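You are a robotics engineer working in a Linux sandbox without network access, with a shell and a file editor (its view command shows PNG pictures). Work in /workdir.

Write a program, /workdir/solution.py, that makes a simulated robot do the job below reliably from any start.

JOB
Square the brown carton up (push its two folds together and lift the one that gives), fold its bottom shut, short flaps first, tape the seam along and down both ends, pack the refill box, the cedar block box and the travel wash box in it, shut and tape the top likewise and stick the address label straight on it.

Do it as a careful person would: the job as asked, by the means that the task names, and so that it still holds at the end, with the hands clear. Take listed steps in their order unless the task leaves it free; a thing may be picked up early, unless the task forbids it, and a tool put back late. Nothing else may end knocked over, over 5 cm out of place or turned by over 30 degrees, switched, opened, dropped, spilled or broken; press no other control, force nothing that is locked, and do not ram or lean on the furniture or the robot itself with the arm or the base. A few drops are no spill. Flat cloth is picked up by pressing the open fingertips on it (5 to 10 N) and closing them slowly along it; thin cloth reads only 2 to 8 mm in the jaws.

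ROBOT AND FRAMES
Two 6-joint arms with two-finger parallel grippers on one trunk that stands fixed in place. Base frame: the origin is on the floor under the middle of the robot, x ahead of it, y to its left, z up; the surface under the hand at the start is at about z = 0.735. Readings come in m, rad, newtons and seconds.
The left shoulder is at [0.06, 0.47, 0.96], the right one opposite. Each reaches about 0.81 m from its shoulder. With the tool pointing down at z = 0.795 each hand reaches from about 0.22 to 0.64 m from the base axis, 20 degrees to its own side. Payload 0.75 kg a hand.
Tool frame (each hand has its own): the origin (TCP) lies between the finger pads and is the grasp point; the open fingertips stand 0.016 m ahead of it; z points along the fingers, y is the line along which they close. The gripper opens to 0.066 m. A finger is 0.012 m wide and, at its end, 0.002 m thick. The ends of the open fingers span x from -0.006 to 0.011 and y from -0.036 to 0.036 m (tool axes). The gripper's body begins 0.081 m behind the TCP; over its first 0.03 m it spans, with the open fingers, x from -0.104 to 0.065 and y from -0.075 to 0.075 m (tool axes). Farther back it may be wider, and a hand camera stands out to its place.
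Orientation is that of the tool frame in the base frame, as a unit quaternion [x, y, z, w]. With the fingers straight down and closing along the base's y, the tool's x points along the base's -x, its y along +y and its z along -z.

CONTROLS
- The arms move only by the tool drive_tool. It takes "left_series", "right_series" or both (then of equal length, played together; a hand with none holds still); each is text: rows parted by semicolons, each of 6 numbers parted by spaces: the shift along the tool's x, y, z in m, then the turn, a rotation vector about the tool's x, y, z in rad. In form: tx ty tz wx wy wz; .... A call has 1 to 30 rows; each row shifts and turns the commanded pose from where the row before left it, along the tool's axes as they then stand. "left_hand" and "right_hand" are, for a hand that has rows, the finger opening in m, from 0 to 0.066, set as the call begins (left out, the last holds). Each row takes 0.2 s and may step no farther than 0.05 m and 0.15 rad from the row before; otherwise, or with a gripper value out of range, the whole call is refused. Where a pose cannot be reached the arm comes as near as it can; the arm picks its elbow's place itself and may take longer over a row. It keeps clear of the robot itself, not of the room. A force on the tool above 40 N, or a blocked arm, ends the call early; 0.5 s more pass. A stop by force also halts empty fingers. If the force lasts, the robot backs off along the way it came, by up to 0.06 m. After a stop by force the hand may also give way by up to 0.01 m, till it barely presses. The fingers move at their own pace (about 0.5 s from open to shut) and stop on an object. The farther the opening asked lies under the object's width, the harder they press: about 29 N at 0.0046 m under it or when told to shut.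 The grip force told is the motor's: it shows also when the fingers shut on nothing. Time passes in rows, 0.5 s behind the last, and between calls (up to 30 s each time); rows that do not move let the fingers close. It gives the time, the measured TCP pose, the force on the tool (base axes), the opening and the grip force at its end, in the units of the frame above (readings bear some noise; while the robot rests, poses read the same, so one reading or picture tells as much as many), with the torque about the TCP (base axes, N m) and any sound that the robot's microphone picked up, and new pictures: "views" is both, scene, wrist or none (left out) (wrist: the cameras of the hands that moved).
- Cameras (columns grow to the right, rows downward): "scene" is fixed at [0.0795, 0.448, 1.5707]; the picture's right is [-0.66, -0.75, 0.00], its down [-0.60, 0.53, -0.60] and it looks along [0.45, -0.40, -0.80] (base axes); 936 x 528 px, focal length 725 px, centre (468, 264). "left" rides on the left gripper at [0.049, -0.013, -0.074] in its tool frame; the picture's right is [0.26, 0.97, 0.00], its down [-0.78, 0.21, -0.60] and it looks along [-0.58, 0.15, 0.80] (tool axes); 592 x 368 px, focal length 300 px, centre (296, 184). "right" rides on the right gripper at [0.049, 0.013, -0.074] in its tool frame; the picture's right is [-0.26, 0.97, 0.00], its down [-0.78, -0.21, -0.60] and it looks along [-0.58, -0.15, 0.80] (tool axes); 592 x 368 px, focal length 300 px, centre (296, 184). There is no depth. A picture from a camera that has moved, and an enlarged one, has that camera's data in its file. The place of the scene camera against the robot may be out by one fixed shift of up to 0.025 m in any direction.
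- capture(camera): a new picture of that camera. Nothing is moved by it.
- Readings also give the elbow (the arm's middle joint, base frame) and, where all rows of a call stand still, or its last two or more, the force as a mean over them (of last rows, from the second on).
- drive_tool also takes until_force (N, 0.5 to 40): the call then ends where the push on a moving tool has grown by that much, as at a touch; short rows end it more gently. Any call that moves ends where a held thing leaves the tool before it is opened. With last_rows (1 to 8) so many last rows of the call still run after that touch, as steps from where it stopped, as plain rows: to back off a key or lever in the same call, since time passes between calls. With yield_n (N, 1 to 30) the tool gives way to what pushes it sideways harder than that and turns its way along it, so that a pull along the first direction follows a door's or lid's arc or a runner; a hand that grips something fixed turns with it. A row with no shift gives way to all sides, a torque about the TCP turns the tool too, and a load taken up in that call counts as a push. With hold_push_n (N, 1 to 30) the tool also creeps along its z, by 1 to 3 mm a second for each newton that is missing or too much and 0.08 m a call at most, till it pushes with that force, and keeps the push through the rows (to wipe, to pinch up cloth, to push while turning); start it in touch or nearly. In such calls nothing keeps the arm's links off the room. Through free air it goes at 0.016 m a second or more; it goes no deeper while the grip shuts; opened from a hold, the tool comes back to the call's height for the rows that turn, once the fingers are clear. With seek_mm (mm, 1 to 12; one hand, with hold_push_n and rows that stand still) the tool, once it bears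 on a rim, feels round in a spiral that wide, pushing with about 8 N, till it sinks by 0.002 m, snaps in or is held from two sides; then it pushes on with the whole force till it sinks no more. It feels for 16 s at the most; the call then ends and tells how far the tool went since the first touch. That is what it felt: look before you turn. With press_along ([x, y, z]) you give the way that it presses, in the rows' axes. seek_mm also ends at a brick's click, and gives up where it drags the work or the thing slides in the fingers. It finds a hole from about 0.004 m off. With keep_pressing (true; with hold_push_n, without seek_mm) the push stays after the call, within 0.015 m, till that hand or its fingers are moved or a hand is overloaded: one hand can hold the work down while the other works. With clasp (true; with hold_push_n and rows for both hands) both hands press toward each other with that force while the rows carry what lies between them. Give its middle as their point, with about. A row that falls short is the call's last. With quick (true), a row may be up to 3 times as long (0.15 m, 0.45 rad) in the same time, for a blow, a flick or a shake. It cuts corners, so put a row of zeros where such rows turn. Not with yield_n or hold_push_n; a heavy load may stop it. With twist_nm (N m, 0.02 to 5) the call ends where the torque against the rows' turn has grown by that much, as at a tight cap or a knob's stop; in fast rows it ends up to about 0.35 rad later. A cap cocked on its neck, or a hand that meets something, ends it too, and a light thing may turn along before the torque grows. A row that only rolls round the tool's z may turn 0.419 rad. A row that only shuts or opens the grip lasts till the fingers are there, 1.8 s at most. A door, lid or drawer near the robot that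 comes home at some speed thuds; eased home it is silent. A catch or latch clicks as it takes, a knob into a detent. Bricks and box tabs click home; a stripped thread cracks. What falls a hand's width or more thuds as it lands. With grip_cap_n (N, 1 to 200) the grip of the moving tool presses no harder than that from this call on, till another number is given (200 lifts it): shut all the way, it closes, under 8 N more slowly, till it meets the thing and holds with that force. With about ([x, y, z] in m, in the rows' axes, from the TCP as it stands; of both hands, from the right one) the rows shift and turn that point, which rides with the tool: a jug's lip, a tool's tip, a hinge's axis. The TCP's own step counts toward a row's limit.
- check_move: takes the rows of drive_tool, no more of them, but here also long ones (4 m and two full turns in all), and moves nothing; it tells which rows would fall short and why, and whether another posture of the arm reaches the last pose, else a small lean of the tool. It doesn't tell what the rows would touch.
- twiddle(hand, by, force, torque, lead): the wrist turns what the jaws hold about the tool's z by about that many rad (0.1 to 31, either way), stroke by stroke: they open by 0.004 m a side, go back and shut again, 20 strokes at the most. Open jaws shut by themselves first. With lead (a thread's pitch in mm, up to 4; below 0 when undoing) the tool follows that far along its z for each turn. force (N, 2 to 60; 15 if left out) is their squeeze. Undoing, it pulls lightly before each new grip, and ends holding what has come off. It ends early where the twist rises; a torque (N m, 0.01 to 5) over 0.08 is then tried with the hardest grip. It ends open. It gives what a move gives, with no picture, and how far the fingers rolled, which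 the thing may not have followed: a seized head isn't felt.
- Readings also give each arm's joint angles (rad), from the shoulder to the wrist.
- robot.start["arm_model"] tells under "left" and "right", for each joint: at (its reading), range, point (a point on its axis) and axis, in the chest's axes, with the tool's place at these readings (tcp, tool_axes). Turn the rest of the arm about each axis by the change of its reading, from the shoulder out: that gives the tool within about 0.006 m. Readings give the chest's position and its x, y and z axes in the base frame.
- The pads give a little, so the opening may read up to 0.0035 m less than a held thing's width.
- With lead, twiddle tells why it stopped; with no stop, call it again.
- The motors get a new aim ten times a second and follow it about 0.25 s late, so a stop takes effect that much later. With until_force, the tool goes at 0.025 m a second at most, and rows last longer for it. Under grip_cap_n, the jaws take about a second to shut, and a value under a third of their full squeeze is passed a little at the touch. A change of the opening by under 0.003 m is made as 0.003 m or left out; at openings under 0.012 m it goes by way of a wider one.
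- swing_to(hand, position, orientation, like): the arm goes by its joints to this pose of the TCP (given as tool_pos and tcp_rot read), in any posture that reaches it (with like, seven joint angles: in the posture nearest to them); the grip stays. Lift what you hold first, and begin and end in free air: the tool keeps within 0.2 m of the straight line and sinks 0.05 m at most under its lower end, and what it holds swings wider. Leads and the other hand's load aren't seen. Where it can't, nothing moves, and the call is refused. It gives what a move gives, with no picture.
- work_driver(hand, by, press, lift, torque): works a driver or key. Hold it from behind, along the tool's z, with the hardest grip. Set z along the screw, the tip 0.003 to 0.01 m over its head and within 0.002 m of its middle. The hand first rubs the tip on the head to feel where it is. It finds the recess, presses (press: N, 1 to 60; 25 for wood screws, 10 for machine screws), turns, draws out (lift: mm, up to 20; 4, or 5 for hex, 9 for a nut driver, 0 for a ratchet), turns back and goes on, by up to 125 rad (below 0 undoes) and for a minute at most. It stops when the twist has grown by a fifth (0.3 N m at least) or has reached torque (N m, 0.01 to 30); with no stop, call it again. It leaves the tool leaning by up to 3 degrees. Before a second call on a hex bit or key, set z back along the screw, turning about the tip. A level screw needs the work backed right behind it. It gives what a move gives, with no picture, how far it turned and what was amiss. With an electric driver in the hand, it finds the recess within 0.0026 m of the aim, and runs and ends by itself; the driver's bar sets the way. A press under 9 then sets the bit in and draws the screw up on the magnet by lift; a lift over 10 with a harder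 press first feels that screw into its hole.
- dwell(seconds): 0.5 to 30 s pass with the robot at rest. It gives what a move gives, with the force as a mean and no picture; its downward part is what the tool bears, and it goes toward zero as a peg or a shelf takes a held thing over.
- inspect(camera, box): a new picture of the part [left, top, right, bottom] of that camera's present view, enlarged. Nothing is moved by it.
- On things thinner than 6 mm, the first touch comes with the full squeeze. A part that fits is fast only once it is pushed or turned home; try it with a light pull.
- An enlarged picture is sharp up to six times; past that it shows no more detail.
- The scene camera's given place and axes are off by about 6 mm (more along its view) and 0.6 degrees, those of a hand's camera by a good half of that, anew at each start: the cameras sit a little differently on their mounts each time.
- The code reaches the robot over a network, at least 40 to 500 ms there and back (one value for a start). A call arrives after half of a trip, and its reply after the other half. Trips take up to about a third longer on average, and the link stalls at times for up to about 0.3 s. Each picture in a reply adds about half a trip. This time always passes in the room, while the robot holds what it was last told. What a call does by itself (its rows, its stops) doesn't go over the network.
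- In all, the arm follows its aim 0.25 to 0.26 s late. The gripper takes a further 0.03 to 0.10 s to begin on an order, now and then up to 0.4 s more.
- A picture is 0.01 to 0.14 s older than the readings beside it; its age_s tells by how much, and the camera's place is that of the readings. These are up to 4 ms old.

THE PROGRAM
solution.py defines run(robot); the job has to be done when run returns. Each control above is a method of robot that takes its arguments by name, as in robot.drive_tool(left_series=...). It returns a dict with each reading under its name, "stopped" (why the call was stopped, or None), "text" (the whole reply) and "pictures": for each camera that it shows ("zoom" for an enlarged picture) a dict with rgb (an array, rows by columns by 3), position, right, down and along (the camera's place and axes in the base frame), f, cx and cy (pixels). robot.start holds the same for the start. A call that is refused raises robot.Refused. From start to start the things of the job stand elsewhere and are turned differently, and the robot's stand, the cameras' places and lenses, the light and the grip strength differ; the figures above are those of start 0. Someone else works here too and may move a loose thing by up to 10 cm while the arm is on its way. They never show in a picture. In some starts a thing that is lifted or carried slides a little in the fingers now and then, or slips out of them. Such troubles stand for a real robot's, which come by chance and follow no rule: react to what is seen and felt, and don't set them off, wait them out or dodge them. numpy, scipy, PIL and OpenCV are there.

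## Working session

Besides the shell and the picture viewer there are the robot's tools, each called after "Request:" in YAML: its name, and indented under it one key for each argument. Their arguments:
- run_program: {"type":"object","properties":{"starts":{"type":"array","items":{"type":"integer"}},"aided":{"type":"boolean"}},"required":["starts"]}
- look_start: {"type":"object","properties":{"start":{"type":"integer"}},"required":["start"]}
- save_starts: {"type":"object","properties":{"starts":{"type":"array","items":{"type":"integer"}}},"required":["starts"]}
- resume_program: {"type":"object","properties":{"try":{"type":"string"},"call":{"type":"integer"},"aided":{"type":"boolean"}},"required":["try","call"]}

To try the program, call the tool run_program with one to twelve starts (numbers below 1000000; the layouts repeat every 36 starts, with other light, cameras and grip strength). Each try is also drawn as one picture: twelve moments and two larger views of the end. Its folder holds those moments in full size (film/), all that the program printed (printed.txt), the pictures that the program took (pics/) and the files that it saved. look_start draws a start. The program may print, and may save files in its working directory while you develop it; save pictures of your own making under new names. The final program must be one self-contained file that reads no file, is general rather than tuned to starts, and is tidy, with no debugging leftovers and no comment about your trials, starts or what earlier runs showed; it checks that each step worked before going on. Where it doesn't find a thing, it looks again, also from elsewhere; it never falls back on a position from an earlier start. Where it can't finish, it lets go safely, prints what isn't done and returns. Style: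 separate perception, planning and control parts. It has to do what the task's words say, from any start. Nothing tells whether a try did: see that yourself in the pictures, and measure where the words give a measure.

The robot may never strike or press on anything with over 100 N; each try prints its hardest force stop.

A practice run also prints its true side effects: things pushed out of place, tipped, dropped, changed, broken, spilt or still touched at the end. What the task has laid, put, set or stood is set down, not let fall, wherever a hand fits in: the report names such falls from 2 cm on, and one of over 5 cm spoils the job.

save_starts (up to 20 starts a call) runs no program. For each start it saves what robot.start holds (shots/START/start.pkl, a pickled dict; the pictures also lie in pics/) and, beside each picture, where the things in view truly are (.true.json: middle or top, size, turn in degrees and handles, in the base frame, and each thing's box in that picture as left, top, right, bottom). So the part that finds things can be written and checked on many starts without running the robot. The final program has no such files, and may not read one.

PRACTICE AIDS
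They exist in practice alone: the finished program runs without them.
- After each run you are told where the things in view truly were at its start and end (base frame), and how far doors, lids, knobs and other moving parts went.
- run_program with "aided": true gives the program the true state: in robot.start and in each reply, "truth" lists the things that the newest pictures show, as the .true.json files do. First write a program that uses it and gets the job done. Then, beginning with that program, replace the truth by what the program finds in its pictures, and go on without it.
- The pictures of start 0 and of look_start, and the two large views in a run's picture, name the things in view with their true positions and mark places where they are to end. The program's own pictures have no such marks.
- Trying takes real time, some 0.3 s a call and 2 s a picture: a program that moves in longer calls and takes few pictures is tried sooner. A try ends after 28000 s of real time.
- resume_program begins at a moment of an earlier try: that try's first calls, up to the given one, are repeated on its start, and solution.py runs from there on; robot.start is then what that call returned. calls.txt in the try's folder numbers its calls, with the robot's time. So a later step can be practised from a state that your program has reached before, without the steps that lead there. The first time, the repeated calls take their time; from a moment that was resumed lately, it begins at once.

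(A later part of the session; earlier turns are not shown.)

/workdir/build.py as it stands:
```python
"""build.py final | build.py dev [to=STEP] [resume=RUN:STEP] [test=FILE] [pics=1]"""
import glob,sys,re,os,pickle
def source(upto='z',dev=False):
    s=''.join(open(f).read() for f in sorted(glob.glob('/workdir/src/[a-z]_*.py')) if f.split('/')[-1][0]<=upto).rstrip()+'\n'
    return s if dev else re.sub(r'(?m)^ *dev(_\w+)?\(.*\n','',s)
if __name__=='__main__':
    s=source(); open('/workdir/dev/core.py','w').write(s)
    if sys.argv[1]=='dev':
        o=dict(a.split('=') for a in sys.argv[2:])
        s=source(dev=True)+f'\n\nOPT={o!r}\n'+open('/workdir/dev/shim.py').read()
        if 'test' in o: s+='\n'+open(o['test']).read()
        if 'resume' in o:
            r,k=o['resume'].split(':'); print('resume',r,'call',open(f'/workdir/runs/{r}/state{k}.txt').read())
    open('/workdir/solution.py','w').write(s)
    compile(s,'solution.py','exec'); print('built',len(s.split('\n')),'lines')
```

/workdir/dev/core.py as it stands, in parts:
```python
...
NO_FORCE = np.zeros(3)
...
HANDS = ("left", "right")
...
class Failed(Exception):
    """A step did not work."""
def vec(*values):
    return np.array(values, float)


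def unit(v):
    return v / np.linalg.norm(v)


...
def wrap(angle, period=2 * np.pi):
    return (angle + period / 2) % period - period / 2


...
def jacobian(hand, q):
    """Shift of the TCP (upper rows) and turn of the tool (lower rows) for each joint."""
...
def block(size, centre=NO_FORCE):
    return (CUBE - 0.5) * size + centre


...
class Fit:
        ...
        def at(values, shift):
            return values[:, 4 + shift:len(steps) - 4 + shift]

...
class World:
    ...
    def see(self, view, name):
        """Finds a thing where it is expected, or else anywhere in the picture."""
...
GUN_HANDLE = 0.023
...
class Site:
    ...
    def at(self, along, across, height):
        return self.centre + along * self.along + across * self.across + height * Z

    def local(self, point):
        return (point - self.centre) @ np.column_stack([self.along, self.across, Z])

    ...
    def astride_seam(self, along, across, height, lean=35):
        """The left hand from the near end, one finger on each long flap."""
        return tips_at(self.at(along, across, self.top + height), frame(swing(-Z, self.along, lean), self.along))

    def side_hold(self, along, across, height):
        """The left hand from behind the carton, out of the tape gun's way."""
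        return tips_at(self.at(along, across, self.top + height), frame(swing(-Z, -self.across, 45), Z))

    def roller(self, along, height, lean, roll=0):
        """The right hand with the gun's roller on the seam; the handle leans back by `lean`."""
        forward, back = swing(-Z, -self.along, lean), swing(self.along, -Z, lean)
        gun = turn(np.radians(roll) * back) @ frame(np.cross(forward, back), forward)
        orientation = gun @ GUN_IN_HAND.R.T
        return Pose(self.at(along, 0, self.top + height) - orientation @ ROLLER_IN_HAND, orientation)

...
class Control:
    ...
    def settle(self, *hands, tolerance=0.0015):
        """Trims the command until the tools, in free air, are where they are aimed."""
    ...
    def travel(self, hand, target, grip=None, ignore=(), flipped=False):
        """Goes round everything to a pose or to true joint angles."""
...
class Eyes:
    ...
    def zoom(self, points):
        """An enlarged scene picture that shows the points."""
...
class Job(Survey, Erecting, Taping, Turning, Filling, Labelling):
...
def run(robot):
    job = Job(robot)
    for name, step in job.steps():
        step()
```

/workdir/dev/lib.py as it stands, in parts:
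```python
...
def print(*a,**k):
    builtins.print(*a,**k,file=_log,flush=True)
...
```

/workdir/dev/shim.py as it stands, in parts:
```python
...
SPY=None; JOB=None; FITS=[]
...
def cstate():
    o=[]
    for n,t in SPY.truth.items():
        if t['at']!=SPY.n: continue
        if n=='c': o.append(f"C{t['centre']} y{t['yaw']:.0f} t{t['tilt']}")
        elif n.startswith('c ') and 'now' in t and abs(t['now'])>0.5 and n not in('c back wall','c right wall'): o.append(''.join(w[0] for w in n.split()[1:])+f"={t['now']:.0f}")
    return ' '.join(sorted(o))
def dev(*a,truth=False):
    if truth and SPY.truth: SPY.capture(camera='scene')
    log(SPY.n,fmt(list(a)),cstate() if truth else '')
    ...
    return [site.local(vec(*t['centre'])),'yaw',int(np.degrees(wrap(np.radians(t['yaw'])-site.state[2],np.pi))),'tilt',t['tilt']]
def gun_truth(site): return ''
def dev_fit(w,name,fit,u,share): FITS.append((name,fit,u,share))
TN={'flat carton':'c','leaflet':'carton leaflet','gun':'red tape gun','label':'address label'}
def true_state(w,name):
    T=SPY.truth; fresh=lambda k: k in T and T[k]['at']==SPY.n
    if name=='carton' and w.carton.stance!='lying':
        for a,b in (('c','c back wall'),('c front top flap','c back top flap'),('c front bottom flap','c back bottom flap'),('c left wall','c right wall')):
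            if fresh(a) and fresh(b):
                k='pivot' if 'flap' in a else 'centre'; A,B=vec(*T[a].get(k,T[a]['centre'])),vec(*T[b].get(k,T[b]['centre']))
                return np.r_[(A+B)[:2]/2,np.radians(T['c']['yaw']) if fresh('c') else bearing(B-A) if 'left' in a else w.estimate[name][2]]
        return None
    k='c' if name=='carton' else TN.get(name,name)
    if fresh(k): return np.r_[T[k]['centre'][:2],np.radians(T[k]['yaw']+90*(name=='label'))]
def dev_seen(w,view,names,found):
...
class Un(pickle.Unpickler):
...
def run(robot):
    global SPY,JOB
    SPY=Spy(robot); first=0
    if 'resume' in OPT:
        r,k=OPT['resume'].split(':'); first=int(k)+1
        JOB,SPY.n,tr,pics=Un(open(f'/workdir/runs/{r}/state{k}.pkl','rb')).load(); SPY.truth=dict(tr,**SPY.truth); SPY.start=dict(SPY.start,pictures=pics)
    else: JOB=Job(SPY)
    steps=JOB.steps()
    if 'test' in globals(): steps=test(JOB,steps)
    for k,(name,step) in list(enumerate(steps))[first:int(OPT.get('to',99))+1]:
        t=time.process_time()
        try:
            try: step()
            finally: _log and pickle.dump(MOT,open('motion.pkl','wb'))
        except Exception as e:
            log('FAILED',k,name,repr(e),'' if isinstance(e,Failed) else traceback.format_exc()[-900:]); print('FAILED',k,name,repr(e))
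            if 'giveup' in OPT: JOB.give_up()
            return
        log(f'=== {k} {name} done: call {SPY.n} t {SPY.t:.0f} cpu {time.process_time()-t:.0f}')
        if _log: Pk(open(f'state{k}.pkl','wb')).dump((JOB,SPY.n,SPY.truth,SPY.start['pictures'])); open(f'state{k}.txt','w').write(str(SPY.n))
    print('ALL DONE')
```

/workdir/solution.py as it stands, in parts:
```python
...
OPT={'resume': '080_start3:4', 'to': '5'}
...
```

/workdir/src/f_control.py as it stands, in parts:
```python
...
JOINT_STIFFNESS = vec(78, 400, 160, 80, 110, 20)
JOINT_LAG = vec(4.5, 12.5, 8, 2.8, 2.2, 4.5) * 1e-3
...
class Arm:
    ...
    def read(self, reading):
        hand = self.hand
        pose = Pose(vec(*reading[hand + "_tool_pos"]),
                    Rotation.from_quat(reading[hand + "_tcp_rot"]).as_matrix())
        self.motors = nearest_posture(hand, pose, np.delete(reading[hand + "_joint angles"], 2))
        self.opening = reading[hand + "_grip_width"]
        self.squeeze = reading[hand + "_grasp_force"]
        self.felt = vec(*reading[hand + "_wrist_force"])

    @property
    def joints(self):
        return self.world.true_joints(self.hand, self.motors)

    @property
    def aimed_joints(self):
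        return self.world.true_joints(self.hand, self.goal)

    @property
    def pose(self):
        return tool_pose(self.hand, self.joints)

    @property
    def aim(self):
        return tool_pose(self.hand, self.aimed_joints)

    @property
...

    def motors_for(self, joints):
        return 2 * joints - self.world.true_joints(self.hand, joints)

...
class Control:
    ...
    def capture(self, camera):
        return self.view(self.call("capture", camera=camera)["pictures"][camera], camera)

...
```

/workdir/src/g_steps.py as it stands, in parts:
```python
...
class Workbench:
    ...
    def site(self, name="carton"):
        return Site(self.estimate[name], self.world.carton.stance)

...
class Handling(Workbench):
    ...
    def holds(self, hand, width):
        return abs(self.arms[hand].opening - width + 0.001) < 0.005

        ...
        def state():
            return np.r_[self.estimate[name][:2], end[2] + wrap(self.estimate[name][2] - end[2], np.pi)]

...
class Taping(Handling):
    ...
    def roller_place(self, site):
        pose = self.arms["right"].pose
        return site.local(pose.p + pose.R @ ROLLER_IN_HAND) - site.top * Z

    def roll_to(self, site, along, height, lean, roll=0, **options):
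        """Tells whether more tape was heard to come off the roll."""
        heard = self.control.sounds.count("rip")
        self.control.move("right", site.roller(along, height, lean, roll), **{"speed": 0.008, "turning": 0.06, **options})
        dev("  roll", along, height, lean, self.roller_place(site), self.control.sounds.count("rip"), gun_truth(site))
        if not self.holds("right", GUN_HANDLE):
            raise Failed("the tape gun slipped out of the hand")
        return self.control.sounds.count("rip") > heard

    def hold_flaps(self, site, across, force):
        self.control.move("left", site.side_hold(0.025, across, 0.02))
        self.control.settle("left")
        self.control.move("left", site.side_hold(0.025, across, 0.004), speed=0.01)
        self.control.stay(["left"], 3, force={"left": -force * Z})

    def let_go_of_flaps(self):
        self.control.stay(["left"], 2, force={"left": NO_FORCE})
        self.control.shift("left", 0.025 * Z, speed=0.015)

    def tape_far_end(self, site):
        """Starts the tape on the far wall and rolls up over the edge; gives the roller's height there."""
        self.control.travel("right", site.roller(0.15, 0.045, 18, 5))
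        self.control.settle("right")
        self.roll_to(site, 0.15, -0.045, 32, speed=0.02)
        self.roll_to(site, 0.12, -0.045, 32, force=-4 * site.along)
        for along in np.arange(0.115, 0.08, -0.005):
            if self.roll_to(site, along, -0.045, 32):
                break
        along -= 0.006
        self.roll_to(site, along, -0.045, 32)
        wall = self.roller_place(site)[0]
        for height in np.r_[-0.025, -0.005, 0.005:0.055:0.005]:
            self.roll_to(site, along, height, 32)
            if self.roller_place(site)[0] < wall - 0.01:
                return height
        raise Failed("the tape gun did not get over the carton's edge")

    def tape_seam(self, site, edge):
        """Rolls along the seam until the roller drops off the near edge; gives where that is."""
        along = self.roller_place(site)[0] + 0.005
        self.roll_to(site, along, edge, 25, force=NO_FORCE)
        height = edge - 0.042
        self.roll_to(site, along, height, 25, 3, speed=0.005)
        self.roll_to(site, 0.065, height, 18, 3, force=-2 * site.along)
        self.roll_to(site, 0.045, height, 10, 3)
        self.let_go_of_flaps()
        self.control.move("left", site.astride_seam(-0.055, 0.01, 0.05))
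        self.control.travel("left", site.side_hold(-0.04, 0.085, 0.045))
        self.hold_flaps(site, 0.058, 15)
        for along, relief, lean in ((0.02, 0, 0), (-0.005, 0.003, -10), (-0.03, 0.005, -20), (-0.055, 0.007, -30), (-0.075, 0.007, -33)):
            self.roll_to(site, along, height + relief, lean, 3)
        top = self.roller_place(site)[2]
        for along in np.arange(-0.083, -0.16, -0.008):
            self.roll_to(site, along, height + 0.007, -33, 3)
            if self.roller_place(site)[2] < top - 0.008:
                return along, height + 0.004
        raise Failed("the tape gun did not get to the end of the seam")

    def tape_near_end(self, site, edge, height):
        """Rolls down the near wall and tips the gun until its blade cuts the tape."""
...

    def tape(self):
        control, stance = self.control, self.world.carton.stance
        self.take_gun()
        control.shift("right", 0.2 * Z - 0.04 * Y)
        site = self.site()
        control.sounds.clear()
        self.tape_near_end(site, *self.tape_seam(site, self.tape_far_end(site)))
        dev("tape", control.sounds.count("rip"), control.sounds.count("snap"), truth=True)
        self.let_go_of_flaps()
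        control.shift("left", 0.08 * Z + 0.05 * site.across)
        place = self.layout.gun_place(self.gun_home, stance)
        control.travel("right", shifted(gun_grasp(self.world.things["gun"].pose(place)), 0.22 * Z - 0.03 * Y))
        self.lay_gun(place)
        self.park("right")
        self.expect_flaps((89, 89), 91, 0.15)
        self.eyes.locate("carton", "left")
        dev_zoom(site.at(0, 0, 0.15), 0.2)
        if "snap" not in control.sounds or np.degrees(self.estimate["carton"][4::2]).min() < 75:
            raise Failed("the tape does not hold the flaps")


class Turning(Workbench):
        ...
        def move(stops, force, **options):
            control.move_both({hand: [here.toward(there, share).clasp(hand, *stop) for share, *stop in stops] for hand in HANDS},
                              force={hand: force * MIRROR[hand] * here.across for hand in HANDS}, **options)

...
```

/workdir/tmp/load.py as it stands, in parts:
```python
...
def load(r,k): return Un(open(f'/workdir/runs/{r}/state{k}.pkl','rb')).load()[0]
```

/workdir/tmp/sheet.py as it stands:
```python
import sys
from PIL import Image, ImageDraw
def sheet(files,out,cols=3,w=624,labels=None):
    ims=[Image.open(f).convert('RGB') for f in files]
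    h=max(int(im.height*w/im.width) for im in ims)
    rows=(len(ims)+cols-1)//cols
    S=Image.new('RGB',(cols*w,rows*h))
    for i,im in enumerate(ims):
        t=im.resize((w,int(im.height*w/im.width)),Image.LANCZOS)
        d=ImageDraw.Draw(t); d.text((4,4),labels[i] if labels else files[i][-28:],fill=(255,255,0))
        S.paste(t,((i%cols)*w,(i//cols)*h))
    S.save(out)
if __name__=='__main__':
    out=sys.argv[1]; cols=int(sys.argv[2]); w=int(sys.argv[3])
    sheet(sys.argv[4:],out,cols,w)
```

View /workdir/tmp/s1.png

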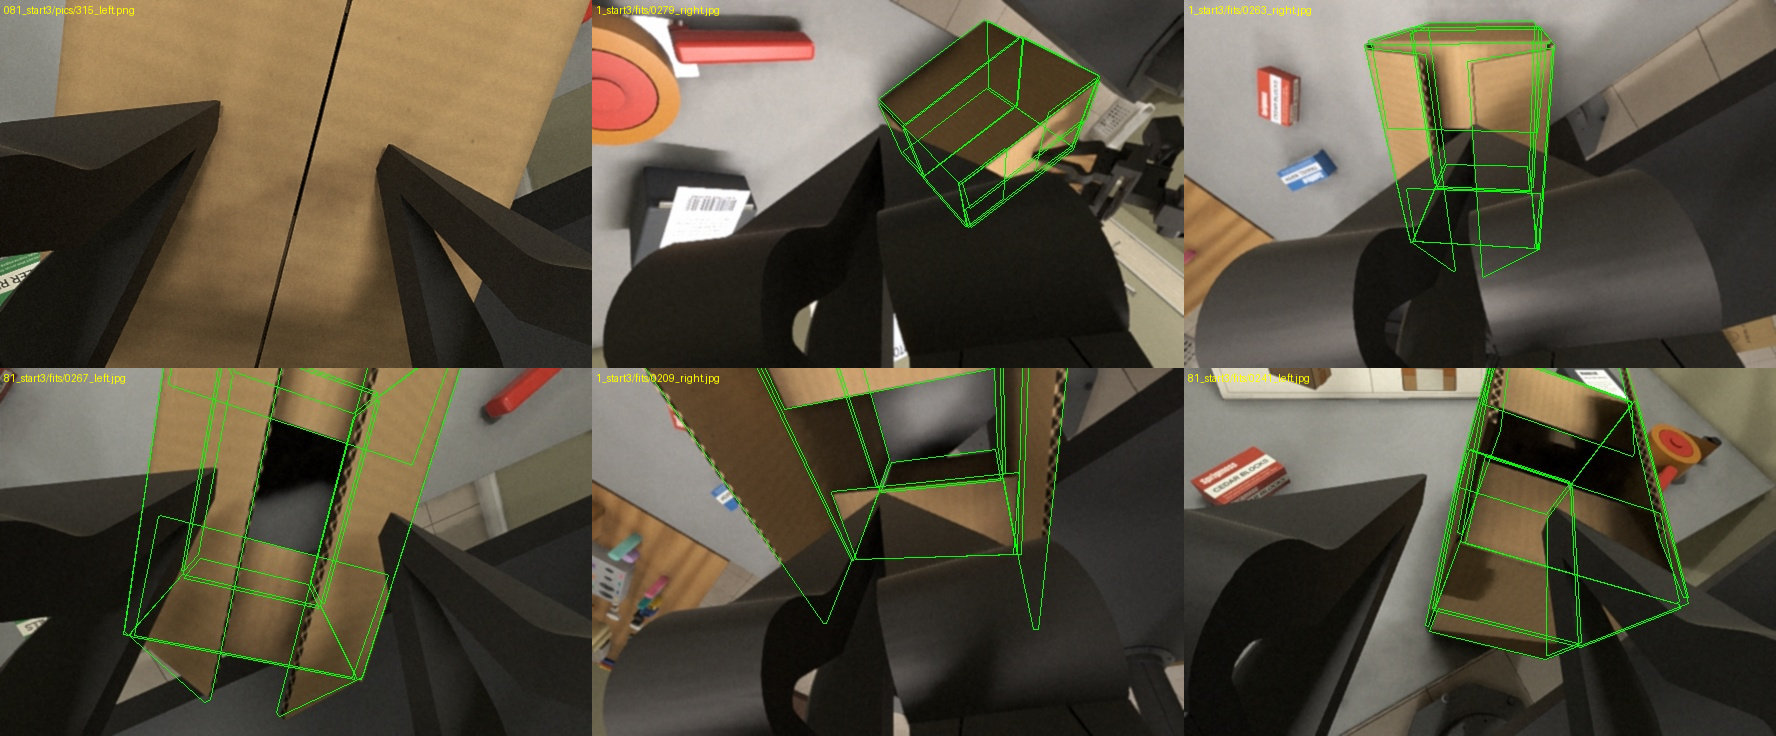

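```bash
cd /workdir && grep -rn "def gtrue" -A14 dev/ tmp/*.py | cut -c1-260 | head -40; grep -l "red tape gun" runs/073_start26/pics/*.json | head -3; ls runs/073_start26/pics | tr '\n' ' '
```

```text
dev/lib.py:254:def gtrue(b,C,ex,zt):
dev/lib.py-255-    g=b.truth['red tape gun']; u=-ex; ey=np.cross(Z,ex); d=A(g['centre'])-A(g['handles'][0])
dev/lib.py-256-    ga=np.arctan2(d@u,-d[2])+np.arctan2(0.017,0.0935); ro=np.arcsin(d@ey/0.0935)
dev/lib.py-257-    gx=unit((-Z*np.cos(ga)+u*np.sin(ga))*np.cos(ro)+ey*np.sin(ro)); gy=-u*np.cos(ga)-Z*np.sin(ga)
dev/lib.py-258-    r=A(g['centre'])+0.1415*gx-0.051*gy-C
dev/lib.py-259-    return f"true gam {deg(ga):.1f} roll {deg(ro):.1f} roller {np.round([r@ex,r@ey,r[2]-zt],4)} seen {g['at']==b.n}"
dev/lib.py-260-def push(b,h):
dev/lib.py-261-    """force that the hand's working point puts on its surroundings, from the joints' deflection"""
dev/lib.py-262-    q=b.qa[h]; J=jac(h,q); R=fk(h,q)[1]; r=R@b.pay[h][2]
dev/lib.py-263-    Jp=J[:3]+np.cross(J[3:].T,r).T; M=Jp.T/KQ[:,None]/FRIC[:,None]
dev/lib.py-264-    return b.load[h]+np.linalg.lstsq(M,(q-b.qm(h))/FRIC,rcond=None)[0]
538_scene.json 538_scene.png 543_zoom.json 543_zoom.png 549_zoom.json 549_zoom.png 559_zoom.json 559_zoom.png 567_zoom.json 567_zoom.png 571_zoom.json 571_zoom.png 579_scene.json 579_scene.png 585_zoom.json 585_zoom.png 592_zoom.json 592_zoom.png 598_scene.json 598_scene.png 602_zoom.json 602_zoom.png 605_zoom.json 605_zoom.png 608_zoom.json 608_zoom.png 614_scene.json 614_scene.png 623_scene.json 623_scene.png 
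```

```bash
cd /workdir && python3 - <<'E'
p='dev/shim.py'; s=open(p).read()
s=s.replace("def gun_truth(site): return ''\n",'''def gun_truth(site):
    if not SPY.truth or 'gun' not in OPT: return ''
    if 'cams' in OPT: SPY.capture(camera='right'); SPY.capture(camera='left')
    SPY.capture(camera='scene'); g=SPY.truth['red tape gun']
    if g['at']<SPY.n-2: return 'unseen'
    t=true_state(JOB.world,'carton'); sh=''
    if t is not None: sh=' c(%.0f %.0f %.0f)'%(*(1000*site.local(vec(*t[:2],0))[:2]),np.degrees(wrap(t[2]-site.state[2],np.pi)))
    u=-site.along; ey=site.across; d=vec(*g['centre'])-vec(*g['handles'][0])
    ga=np.arctan2(d@u,-d[2])+np.arctan2(0.017,0.0935); ro=np.arcsin(d@ey/0.0935)
    gx=unit((-Z*np.cos(ga)+u*np.sin(ga))*np.cos(ro)+ey*np.sin(ro)); gy=-u*np.cos(ga)-Z*np.sin(ga)
    r=site.local(vec(*g['centre'])+0.1415*gx-0.051*gy)-site.top*Z
    return '| gam %.0f roll %.0f tilt %d roller (%.0f %.0f %.0f)'%(np.degrees(ga),np.degrees(ro),g['tilt'],*(1000*r))+sh+(' T%d'%SPY.truth['c']['tilt'] if SPY.truth['c']['tilt']!=90 else '')+' '+' '.join(x for x in cstate().split() if x[:3] in (('bbf','fbf') if site.stance!='upright' else ('btf','ftf')) and x[-2:]!='90')
''')
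open(p,'w').write(s)
p='src/f_control.py'; s=open(p).read()
s=s.replace('''    def motors_for(self, joints):''','''    @property
    def push(self):
        """The force with which the hand, or what it holds, presses; reckoned from how far the joints give."""
        lever = self.aim.R @ self.payload.contact
        slopes = jacobian(self.hand, self.goal)
        give = (slopes[:3] + np.cross(slopes[3:].T, lever).T).T / (JOINT_STIFFNESS * JOINT_LAG)[:, None]
        return self.force + np.linalg.lstsq(give, (self.goal - self.motors) / JOINT_LAG, rcond=None)[0]

    def motors_for(self, joints):''')
open(p,'w').write(s)
p='src/g_steps.py'; s=open(p).read()
s=s.replace('''dev("  roll", along, height, lean, self.roller_place(site), self.control.sounds.count("rip"), gun_truth(site))''',
'''dev("  roll", "%.0f %.0f %.0f" % (1000 * along, 1000 * height, lean), (1000 * self.roller_place(site)).round().astype(int), "P", site.local(site.centre + self.arms["right"].push).round().astype(int), "rips", self.control.sounds.count("rip"), gun_truth(site))''')
s=s.replace('''        self.roll_to(site, 0.12, -0.045, 32, force=-4 * site.along)
        for along in np.arange(0.115, 0.08, -0.005):
            if self.roll_to(site, along, -0.045, 32):
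                break''','''        for along in np.arange(0.135, 0.08, -0.005):
            if self.roll_to(site, along, -0.045, 32, force=-4 * site.along):
                break''')
open(p,'w').write(s)
E
python3 build.py dev resume=081_start3:5 to=6 gun=1 cams=1
```

```text
resume 081_start3 call 279
built 2378 lines
```

Request:
resume_program:
  try: "081_start3"
  call: 279
  aided: true

```text
start 3: the program ran to its end; ended at 486 s after 81 calls; force stops 0; side effects: parcel is still touched; parcel left is still touched; parcel left top is still touched; parcel back bottom is still touched; parcel gun is still touched; picture: runs/082_start3/film.png
truly, at the start (base frame, m): brown carton middle [0.467, -0.033, 0.737], turned -88.0 degrees; refill box middle [0.303, 0.239, 0.755], turned 87.0 degrees; brown carton inside top [0.407, -0.036, 0.813], turned -88.0 degrees; cedar block box middle [0.451, 0.149, 0.75], turned -60.0 degrees; travel wash box middle [0.451, 0.295, 0.752], turned 74.0 degrees; address label middle [0.555, -0.4, 0.81], turned -96.0 degrees; brown carton back bottom flap middle [0.369, -0.187, 0.746], turned to 0.0 degrees (shut 90.0, open 0.0); brown carton front bottom flap middle [0.363, -0.037, 0.737], turned to 0.0 degrees (shut 90.0, open 0.0); brown carton left bottom flap middle [0.366, -0.002, 0.743], turned to 0.0 degrees (shut 90.0, open 0.0); brown carton back wall middle [0.473, -0.183, 0.746], turned to 178.0 degrees (shut 90.0, open 0.0); brown carton left wall middle [0.466, 0.002, 0.743], turned to 2.0 degrees (shut 90.0, open 0.0); brown carton back top flap middle [0.576, -0.179, 0.746], turned to 0.0 degrees (shut 90.0, open 0.0); brown carton front top flap middle [0.571, -0.03, 0.737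], turned to 0.0 degrees (shut 90.0, open 0.0); brown carton left top flap middle [0.565, 0.005, 0.743], turned to 0.0 degrees (shut 90.0, open 0.0)
truly, at the end (base frame, m): brown carton middle [0.267, -0.067, 0.876], turned -32.0 degrees; refill box middle [0.303, 0.239, 0.755], turned 87.0 degrees; brown carton inside top [0.308, -0.002, 0.936], turned -32.0 degrees; cedar block box middle [0.56, 0.213, 0.75], turned -61.0 degrees; travel wash box middle [0.451, 0.295, 0.752], turned 74.0 degrees; address label middle [0.555, -0.4, 0.81], turned -96.0 degrees; brown carton right bottom flap middle [0.367, -0.041, 0.936], turned to 93.9 degrees (shut 90.0, open 0.0); brown carton back bottom flap middle [0.323, 0.034, 0.942], turned to 90.4 degrees (shut 90.0, open 0.0); red tape gun middle [0.365, -0.058, 1.082], turned -40.0 degrees; brown carton right wall middle [0.4, -0.06, 0.877], turned to 92.4 degrees (shut 90.0, open 0.0); brown carton back wall middle [0.344, 0.066, 0.876], turned to 87.6 degrees (shut 90.0, open 0.0); brown carton front bottom flap middle [0.284, -0.041, 0.965], turned to 53.2 degrees (shut 90.0, open 0.0); brown carton left bottom flap middle [0.244, 0.04, 0.936], turned to 92.9 degrees (shut 90.0, open 0.0); brown carton back top flap middle [0.343, 0.066, 0.773], turned to 0.9 degrees (shut 90.0, open 0.0); brown carton left wall middle [0.211, 0.059, 0.876], turned to 92.4 degrees (shut 90.0, open 0.0); brown carton left top flap middle [0.211, 0.059, 0.777], turned to 0.2 degrees (shut 90.0, open 0.0)
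truly, parts that move: brown carton back bottom flap turns from 90 (shut) to 0 (open) degrees: 0 at the start, -1.5 to 90.4 on the way, 90.4 at the end; brown carton front bottom flap turns from 90 (shut) to 0 (open) degrees: 0 at the start, -1.4 to 90.4 on the way, 53.2 at the end; brown carton left bottom flap turns from 90 (shut) to 0 (open) degrees: 0 at the start, 0 to 93.1 on the way, 92.9 at the end; brown carton back wall turns from 90 (shut) to 0 (open) degrees: 178 at the start, 87.6 to 178 on the way, 87.6 at the end; brown carton left wall turns from 90 (shut) to 0 (open) degrees: 2 at the start, 2 to 92.4 on the way, 92.4 at the end; brown carton back top flap turns from 90 (shut) to 0 (open) degrees: 0 at the start, -1.4 to 2.5 on the way, 0.9 at the end; brown carton front top flap turns from 90 (shut) to 0 (open) degrees: 0 at the start, -0.2 to 2.2 on the way, 0.6 at the end; brown carton left top flap turns from 90 (shut) to 0 (open) degrees: 0 at the start, 0 to 0.2 on the way, 0.2 at the end
FAILED 6 tape the bottom Failed('the tape gun slipped out of the hand')
```

```bash
cd /workdir && cat runs/082_start3/log.txt | cut -c1-200
```

```text
282   see r gun 0.77(9 2 -0)
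289 gun 21.9 [-1.3 0.2 -2.0] 
298   roll 150 -45 32 [151 -2 -41] P [0 2 -2] rips 0 | gam 31 roll 1 tilt 91 roller (147 -4 -42) c(-2 -10 -0)  
302   roll 135 -45 32 [127 3 -42] P [-3 -2 -1] rips 1 | gam 32 roll 1 tilt 91 roller (124 -0 -47) c(-2 -10 -0)  
306   roll 129 -45 32 [127 2 -42] P [-4 -1 -2] rips 1 | gam 31 roll 2 tilt 91 roller (125 1 -46) c(-2 -10 -0)  
310   roll 129 -25 32 [126 2 -26] P [-5 -4 -1] rips 1 | gam 31 roll 2 tilt 91 roller (125 -0 -32) c(-2 -10 -0)  
314   roll 129 -5 32 [126 2 -2] P [-4 -2 -1] rips 1 | gam 31 roll 2 tilt 91 roller (125 -0 -8) c(-2 -10 -0)  
318   roll 129 5 32 [121 1 10] P [-3 -1 -3] rips 1 | gam 32 roll 2 tilt 91 roller (119 1 4) c(-2 -10 -0)  
322   roll 129 10 32 [114 2 16] P [-2 0 -3] rips 1 | gam 32 roll 1 tilt 91 roller (111 1 11) c(-1 -9 -0)  
326   roll 119 10 25 [119 2 11] P [-1 -1 -2] rips 1 | gam 24 roll 2 tilt 91 roller (116 -0 8) c(-1 -9 -0)  
330   roll 119 -32 25 [127 1 -33] P [-2 -1 -1] rips 1 | gam 24 roll 5 tilt 94 roller (124 -2 -36) c(-1 -9 0)  
334   roll 65 -32 18 [100 1 -32] P [-9 1 -6] rips 2 | gam 6 roll 4 tilt 94 roller (126 -8 -47) c(-1 -9 -0)  
338   roll 45 -32 10 [84 1 -32] P [-9 0 -5] rips 2 | gam -5 roll 2 tilt 89 roller (123 -11 -42) c(-2 -9 -0)  
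352   roll 20 -32 0 [48 2 -33] P [-6 2 -6] rips 2 | gam -11 roll 4 tilt 92 roller (76 -1 -38) c(-53 1 4) fbf=53 
356   roll -5 -29 -10 [43 1 -30] P [-9 -10 13] rips 2 | gam -23 roll 2 tilt 89 roller (75 -7 -27) c(-53 2 5) fbf=53 
360   roll -30 -27 -20 [32 3 -22] P [-13 -3 7] rips 2 | gam -38 roll 0 tilt 81 roller (76 -8 -5) c(-53 2 5) fbf=53 
FAILED 6 tape the bottom Failed('the tape gun slipped out of the hand') 
```

```bash
cd /workdir && ls runs/082_start3/pics/*.png | sed 's/.*\///' | tr '\n' ' '; python3 - <<'E'
import glob,subprocess
f=sorted(glob.glob('/workdir/runs/082_start3/pics/*.png'))
r=[x for x in f if 'right' in x][1:]; l=[x for x in f if 'left' in x]; s=[x for x in f if 'scene' in x]
sel=[0,4,9]
subprocess.run(['python3','tmp/sheet.py','tmp/s1.png','3','592']+[r[i] for i in sel]+[l[i] for i in sel]+[s[i] for i in sel])
E
```

```text
321_right.png 325_right.png 339_right.png 340_left.png 341_scene.png 343_right.png 344_left.png 345_scene.png 347_right.png 348_left.png 349_scene.png 351_right.png 352_left.png 353_scene.png 355_right.png 356_left.png 357_scene.png 359_right.png 360_left.png 361_scene.png 363_right.png 364_left.png 365_scene.png 367_right.png 368_left.png 369_scene.png 371_right.png 372_left.png 373_scene.png 375_right.png 376_left.png 377_scene.png 379_right.png 380_left.png 381_scene.png 393_right.png 394_left.png 395_scene.png 397_right.png 398_left.png 399_scene.png 401_right.png 402_left.png 403_scene.png 
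```

View /workdir/tmp/s1.png

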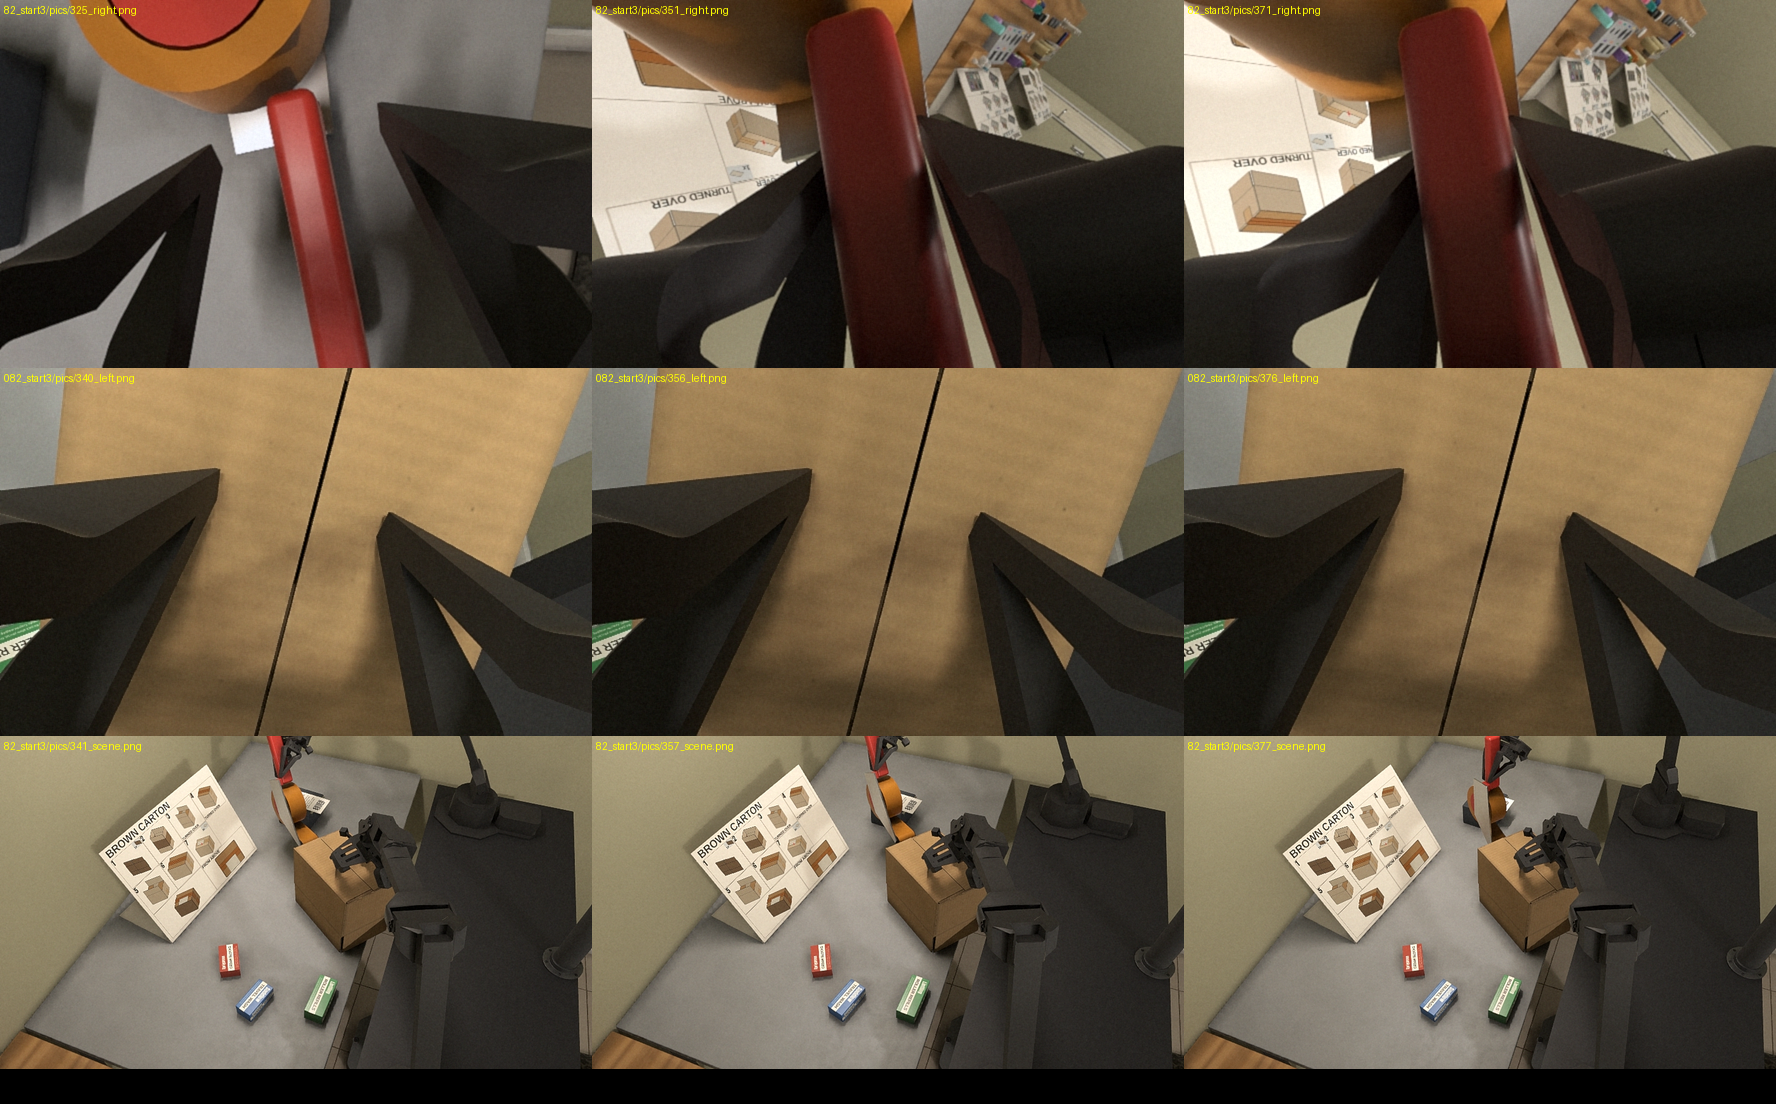

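```bash
cd /workdir; python3 tmp/sheet.py tmp/s1.png 3 592 runs/082_start3/pics/{339,375,379,393,397,401}_right.png
```

```text
(no output)
```

View /workdir/tmp/s1.png

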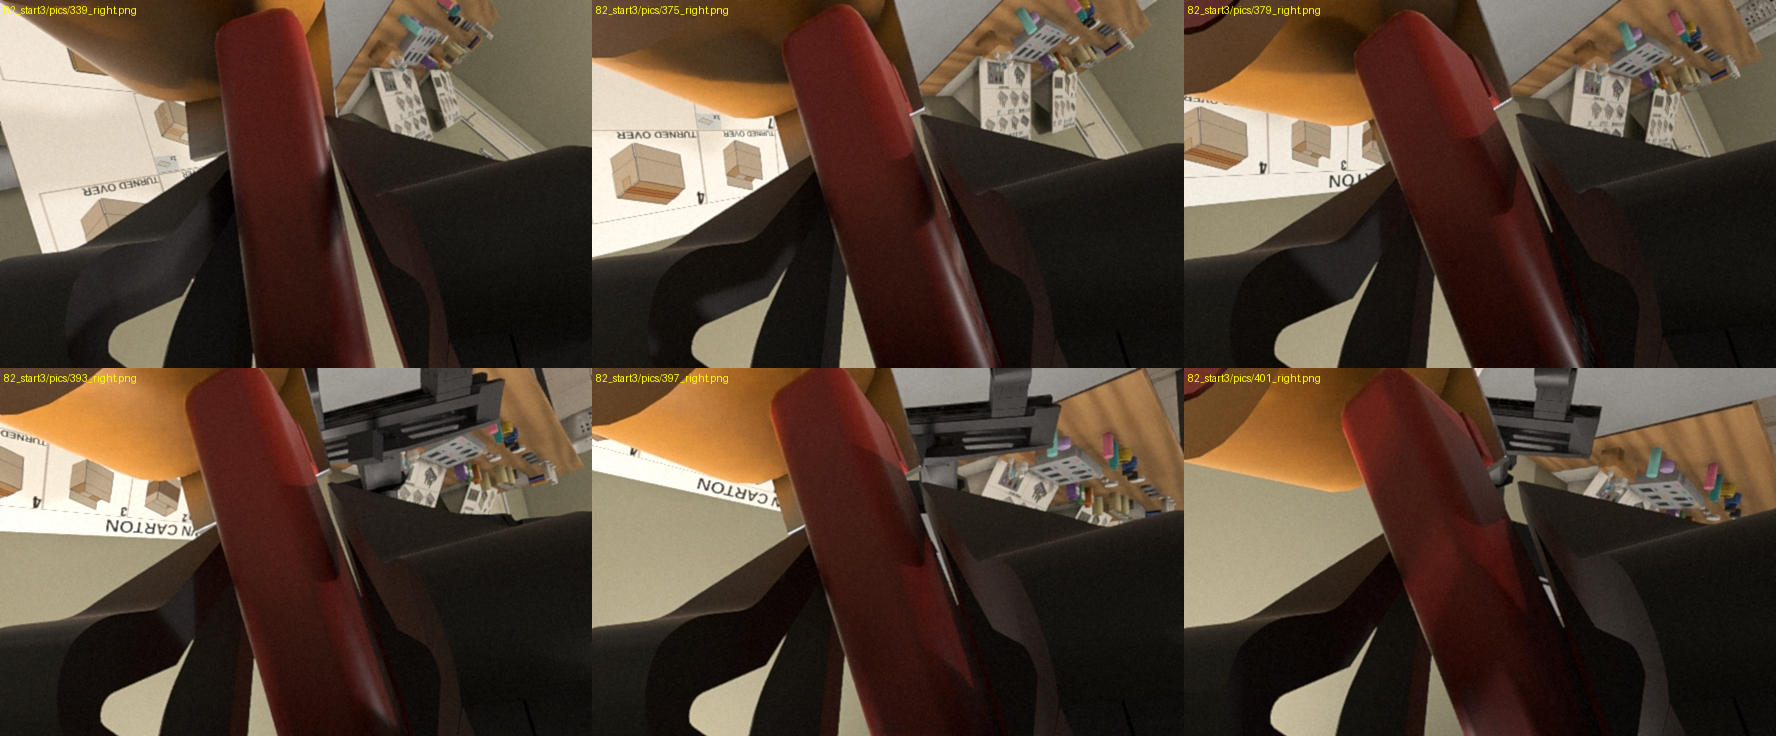

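```bash
cd /workdir
python3 - <<'E'
p='dev/shim.py'; s=open(p).read()
a=s.index("        r,k=OPT['resume'].split(':')"); b=s.index("    else: JOB=Job(SPY)")
s=s[:a]+'''        def miss(e): return sum(np.abs(np.delete(robot.start[h+'_joint angles'],2)-e[1][0].arms[h].motors).sum() for h in HANDS)
        k,(JOB,SPY.n,tr,pics)=min(((k,Un(open(f'/workdir/runs/{r}/state{k}.pkl','rb')).load()) for r,k in (x.split(':') for x in OPT['resume'].split(','))),key=miss)
        first=int(k)+1; SPY.truth=dict(tr,**SPY.truth); SPY.start=dict(SPY.start,pictures=pics)
'''+s[b:]
s=s.replace("[first:int(OPT.get('to',99))+1]:","[first:min(int(OPT.get('to',99))+1,first+int(OPT.get('n',99)))]:")
s=s.replace("    if 'cams' in OPT: SPY.capture(camera='right'); SPY.capture(camera='left')\n    SPY.capture(camera='scene'); g=","    if 'cams' in OPT: SPY.capture(camera='right')\n    if 'zoom' in OPT: JOB.eyes.zoom(block(np.full(3,0.24),site.at(0,0,site.top)))\n    else: SPY.capture(camera='scene')\n    g=")
open(p,'w').write(s)
p='build.py'; s=open(p).read()
s=s.replace("            r,k=o['resume'].split(':'); print('resume',r,'call',open(f'/workdir/runs/{r}/state{k}.txt').read())",
"            for r,k in (x.split(':') for x in o['resume'].split(',')): print('resume',r,'call',open(f'/workdir/runs/{r}/state{k}.txt').read())")
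open(p,'w').write(s)
p='src/g_steps.py'; s=open(p).read()
a=s.index('    def tape_far_end'); b=s.index('    def tape(self)')
s=s[:a]+'''    def tape_far_end(self, site):
        """Starts the tape on the far wall and rolls up over the edge."""
        self.control.travel("right", site.roller(0.15, 0.045, 18, 5))
        self.control.settle("right")
        self.roll_to(site, 0.15, -0.035, 32, speed=0.02)
        self.roll_to(site, 0.11, -0.035, 32)
        self.roll_to(site, 0.078, -0.035, 32)
        for height in np.r_[-0.02, -0.005, 0.005:0.046:0.005]:
            self.roll_to(site, 0.078, height, 32)
            if height > 0.01 and self.roller_place(site)[0] < 0.088:
                break
        self.roll_to(site, 0.078, height, 14)

    def tape_seam(self, site):
        """Rolls along the seam until the roller drops off the near edge; gives where that is."""
        height = 0.008
        self.roll_to(site, 0.078, height, 14, 3, speed=0.005)
        self.roll_to(site, 0.078, height, 14, 3, force=-7 * Z, hold=2)
        for along in (0.065, 0.045):
            self.roll_to(site, along, height, 12, 3)
        self.let_go_of_flaps()
        self.control.move("left", site.astride_seam(-0.055, 0.01, 0.05))
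        self.control.travel("left", site.side_hold(-0.04, 0.085, 0.045))
        self.hold_flaps(site, 0.058, 15)
        for along, lean in ((0.02, 5), (-0.005, -5), (-0.03, -15), (-0.055, -25), (-0.075, -33)):
            self.roll_to(site, along, height, lean, 3)
        top = self.roller_place(site)[2]
        for along in np.arange(-0.083, -0.16, -0.008):
            self.roll_to(site, along, height, -33, 3)
            if self.roller_place(site)[2] < top - 0.005:
                return along
        raise Failed("the tape gun did not get to the end of the seam")

    def tape_near_end(self, site, edge):
        """Rolls down the near wall and tips the gun until its blade cuts the tape."""
        height = 0.0
        self.roll_to(site, -0.13, height, -48, 5, force=NO_FORCE)
        self.let_go_of_flaps()
        self.hold_flaps(site, 0, 22)
        self.roll_to(site, -0.13, height, -58, 7)
        for along in (-0.11, -0.095, -0.08):
            self.roll_to(site, along, height, -58, 7)
        for drop in (0.01, 0.02, 0.03, 0.04, 0.05):
            self.roll_to(site, along, height - drop, -58, 7)
        cuts = self.control.sounds.count("snap")
        for along, lean in ((along, -50), (along, -42), (along, -35), (along, -28), (-0.13, -28), (-0.16, -28), (-0.175, -28)):
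            if self.control.sounds.count("snap") == cuts:
                self.roll_to(site, along, height - 0.045, lean, 5, speed=0.012)
        self.control.move("right", [site.roller(*stop) for stop in (
            (-0.15, height - 0.035, -38, 7), (-0.16, 0.04, -30, 8), (-0.12, 0.11, -20, 10))], speed=0.02)

'''+s[b:]
s=s.replace("        self.tape_near_end(site, *self.tape_seam(site, self.tape_far_end(site)))","        self.tape_far_end(site)\n        self.tape_near_end(site, self.tape_seam(site))")
s=s.replace('''        if not self.holds("right", GUN_HANDLE):
            raise Failed("the tape gun slipped out of the hand")''','''        if self.arms["right"].opening < GUN_HANDLE / 2:
            raise Failed("the tape gun slipped out of the hand")''')
open(p,'w').write(s)
E
python3 build.py dev resume=081_start3:5,080_start26:4,080_start0:4 to=6 gun=1 zoom=1
```

```text
resume 081_start3 call 279
resume 080_start26 call 187
resume 080_start0 call 216
built 2377 lines
```

Request:
resume_program:
  try: "081_start3"
  call: 279
  aided: true

```text
start 3: the program ran to its end; ended at 552 s after 125 calls; force stops 0; side effects: none; picture: runs/083_start3/film.png
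truly, at the start (base frame, m): brown carton middle [0.467, -0.033, 0.737], turned -88.0 degrees; refill box middle [0.303, 0.239, 0.755], turned 87.0 degrees; brown carton inside top [0.407, -0.036, 0.813], turned -88.0 degrees; cedar block box middle [0.451, 0.149, 0.75], turned -60.0 degrees; travel wash box middle [0.451, 0.295, 0.752], turned 74.0 degrees; address label middle [0.555, -0.4, 0.81], turned -96.0 degrees; brown carton back bottom flap middle [0.369, -0.187, 0.746], turned to 0.0 degrees (shut 90.0, open 0.0); brown carton front bottom flap middle [0.363, -0.037, 0.737], turned to 0.0 degrees (shut 90.0, open 0.0); brown carton left bottom flap middle [0.366, -0.002, 0.743], turned to 0.0 degrees (shut 90.0, open 0.0); brown carton back wall middle [0.473, -0.183, 0.746], turned to 178.0 degrees (shut 90.0, open 0.0); brown carton left wall middle [0.466, 0.002, 0.743], turned to 2.0 degrees (shut 90.0, open 0.0); brown carton back top flap middle [0.576, -0.179, 0.746], turned to 0.0 degrees (shut 90.0, open 0.0); brown carton front top flap middle [0.571, -0.03, 0.737], turned to 0.0 degrees (shut 90.0, open 0.0); brown carton left top flap middle [0.565, 0.005, 0.743], turned to 0.0 degrees (shut 90.0, open 0.0)
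truly, at the end (base frame, m): brown carton middle [0.293, -0.099, 0.876], turned -37.0 degrees; refill box middle [0.303, 0.239, 0.755], turned 87.0 degrees; brown carton inside top [0.339, -0.037, 0.936], turned -37.0 degrees; cedar block box middle [0.56, 0.213, 0.75], turned -61.0 degrees; travel wash box middle [0.451, 0.295, 0.752], turned 74.0 degrees; address label middle [0.555, -0.4, 0.81], turned -96.0 degrees; brown carton back bottom flap middle [0.367, -0.01, 0.942], turned to 90.4 degrees (shut 90.0, open 0.0); brown carton right bottom flap middle [0.401, -0.082, 0.935], turned to 94.1 degrees (shut 90.0, open 0.0); brown carton left bottom flap middle [0.281, 0.004, 0.936], turned to 93.0 degrees (shut 90.0, open 0.0); brown carton front bottom flap middle [0.316, -0.068, 0.942], turned to 90.3 degrees (shut 90.0, open 0.0); brown carton back wall middle [0.39, 0.02, 0.876], turned to 92.5 degrees (shut 90.0, open 0.0); brown carton right wall middle [0.431, -0.106, 0.876], turned to 87.5 degrees (shut 90.0, open 0.0); brown carton left wall middle [0.252, 0.028, 0.876], turned to 87.5 degrees (shut 90.0, open 0.0); brown carton back top flap middle [0.389, 0.019, 0.773], turned to 1.9 degrees (shut 90.0, open 0.0); brown carton left top flap middle [0.252, 0.028, 0.777], turned to 0.0 degrees (shut 90.0, open 0.0); red tape gun middle [0.385, -0.459, 0.764], turned -72.0 degrees
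truly, parts that move: brown carton back bottom flap turns from 90 (shut) to 0 (open) degrees: 0 at the start, 0 to 90.4 on the way, 90.4 at the end; brown carton front bottom flap turns from 90 (shut) to 0 (open) degrees: 0 at the start, 0 to 90.4 on the way, 90.3 at the end; brown carton left bottom flap turns from 90 (shut) to 0 (open) degrees: 0 at the start, 0 to 93 on the way, 93 at the end; brown carton back wall turns from 90 (shut) to 0 (open) degrees: 178 at the start, 92.5 to 178 on the way, 92.5 at the end; brown carton left wall turns from 90 (shut) to 0 (open) degrees: 2 at the start, 2 to 87.5 on the way, 87.5 at the end; brown carton back top flap turns from 90 (shut) to 0 (open) degrees: 0 at the start, 0 to 2.9 on the way, 1.9 at the end; brown carton front top flap turns from 90 (shut) to 0 (open) degrees: 0 at the start, 0 to 1 on the way, 0.9 at the end; brown carton left top flap turns from 90 (shut) to 0 (open) degrees: 0 at the start, 0 to 0 on the way, 0 at the end
ALL DONE
```

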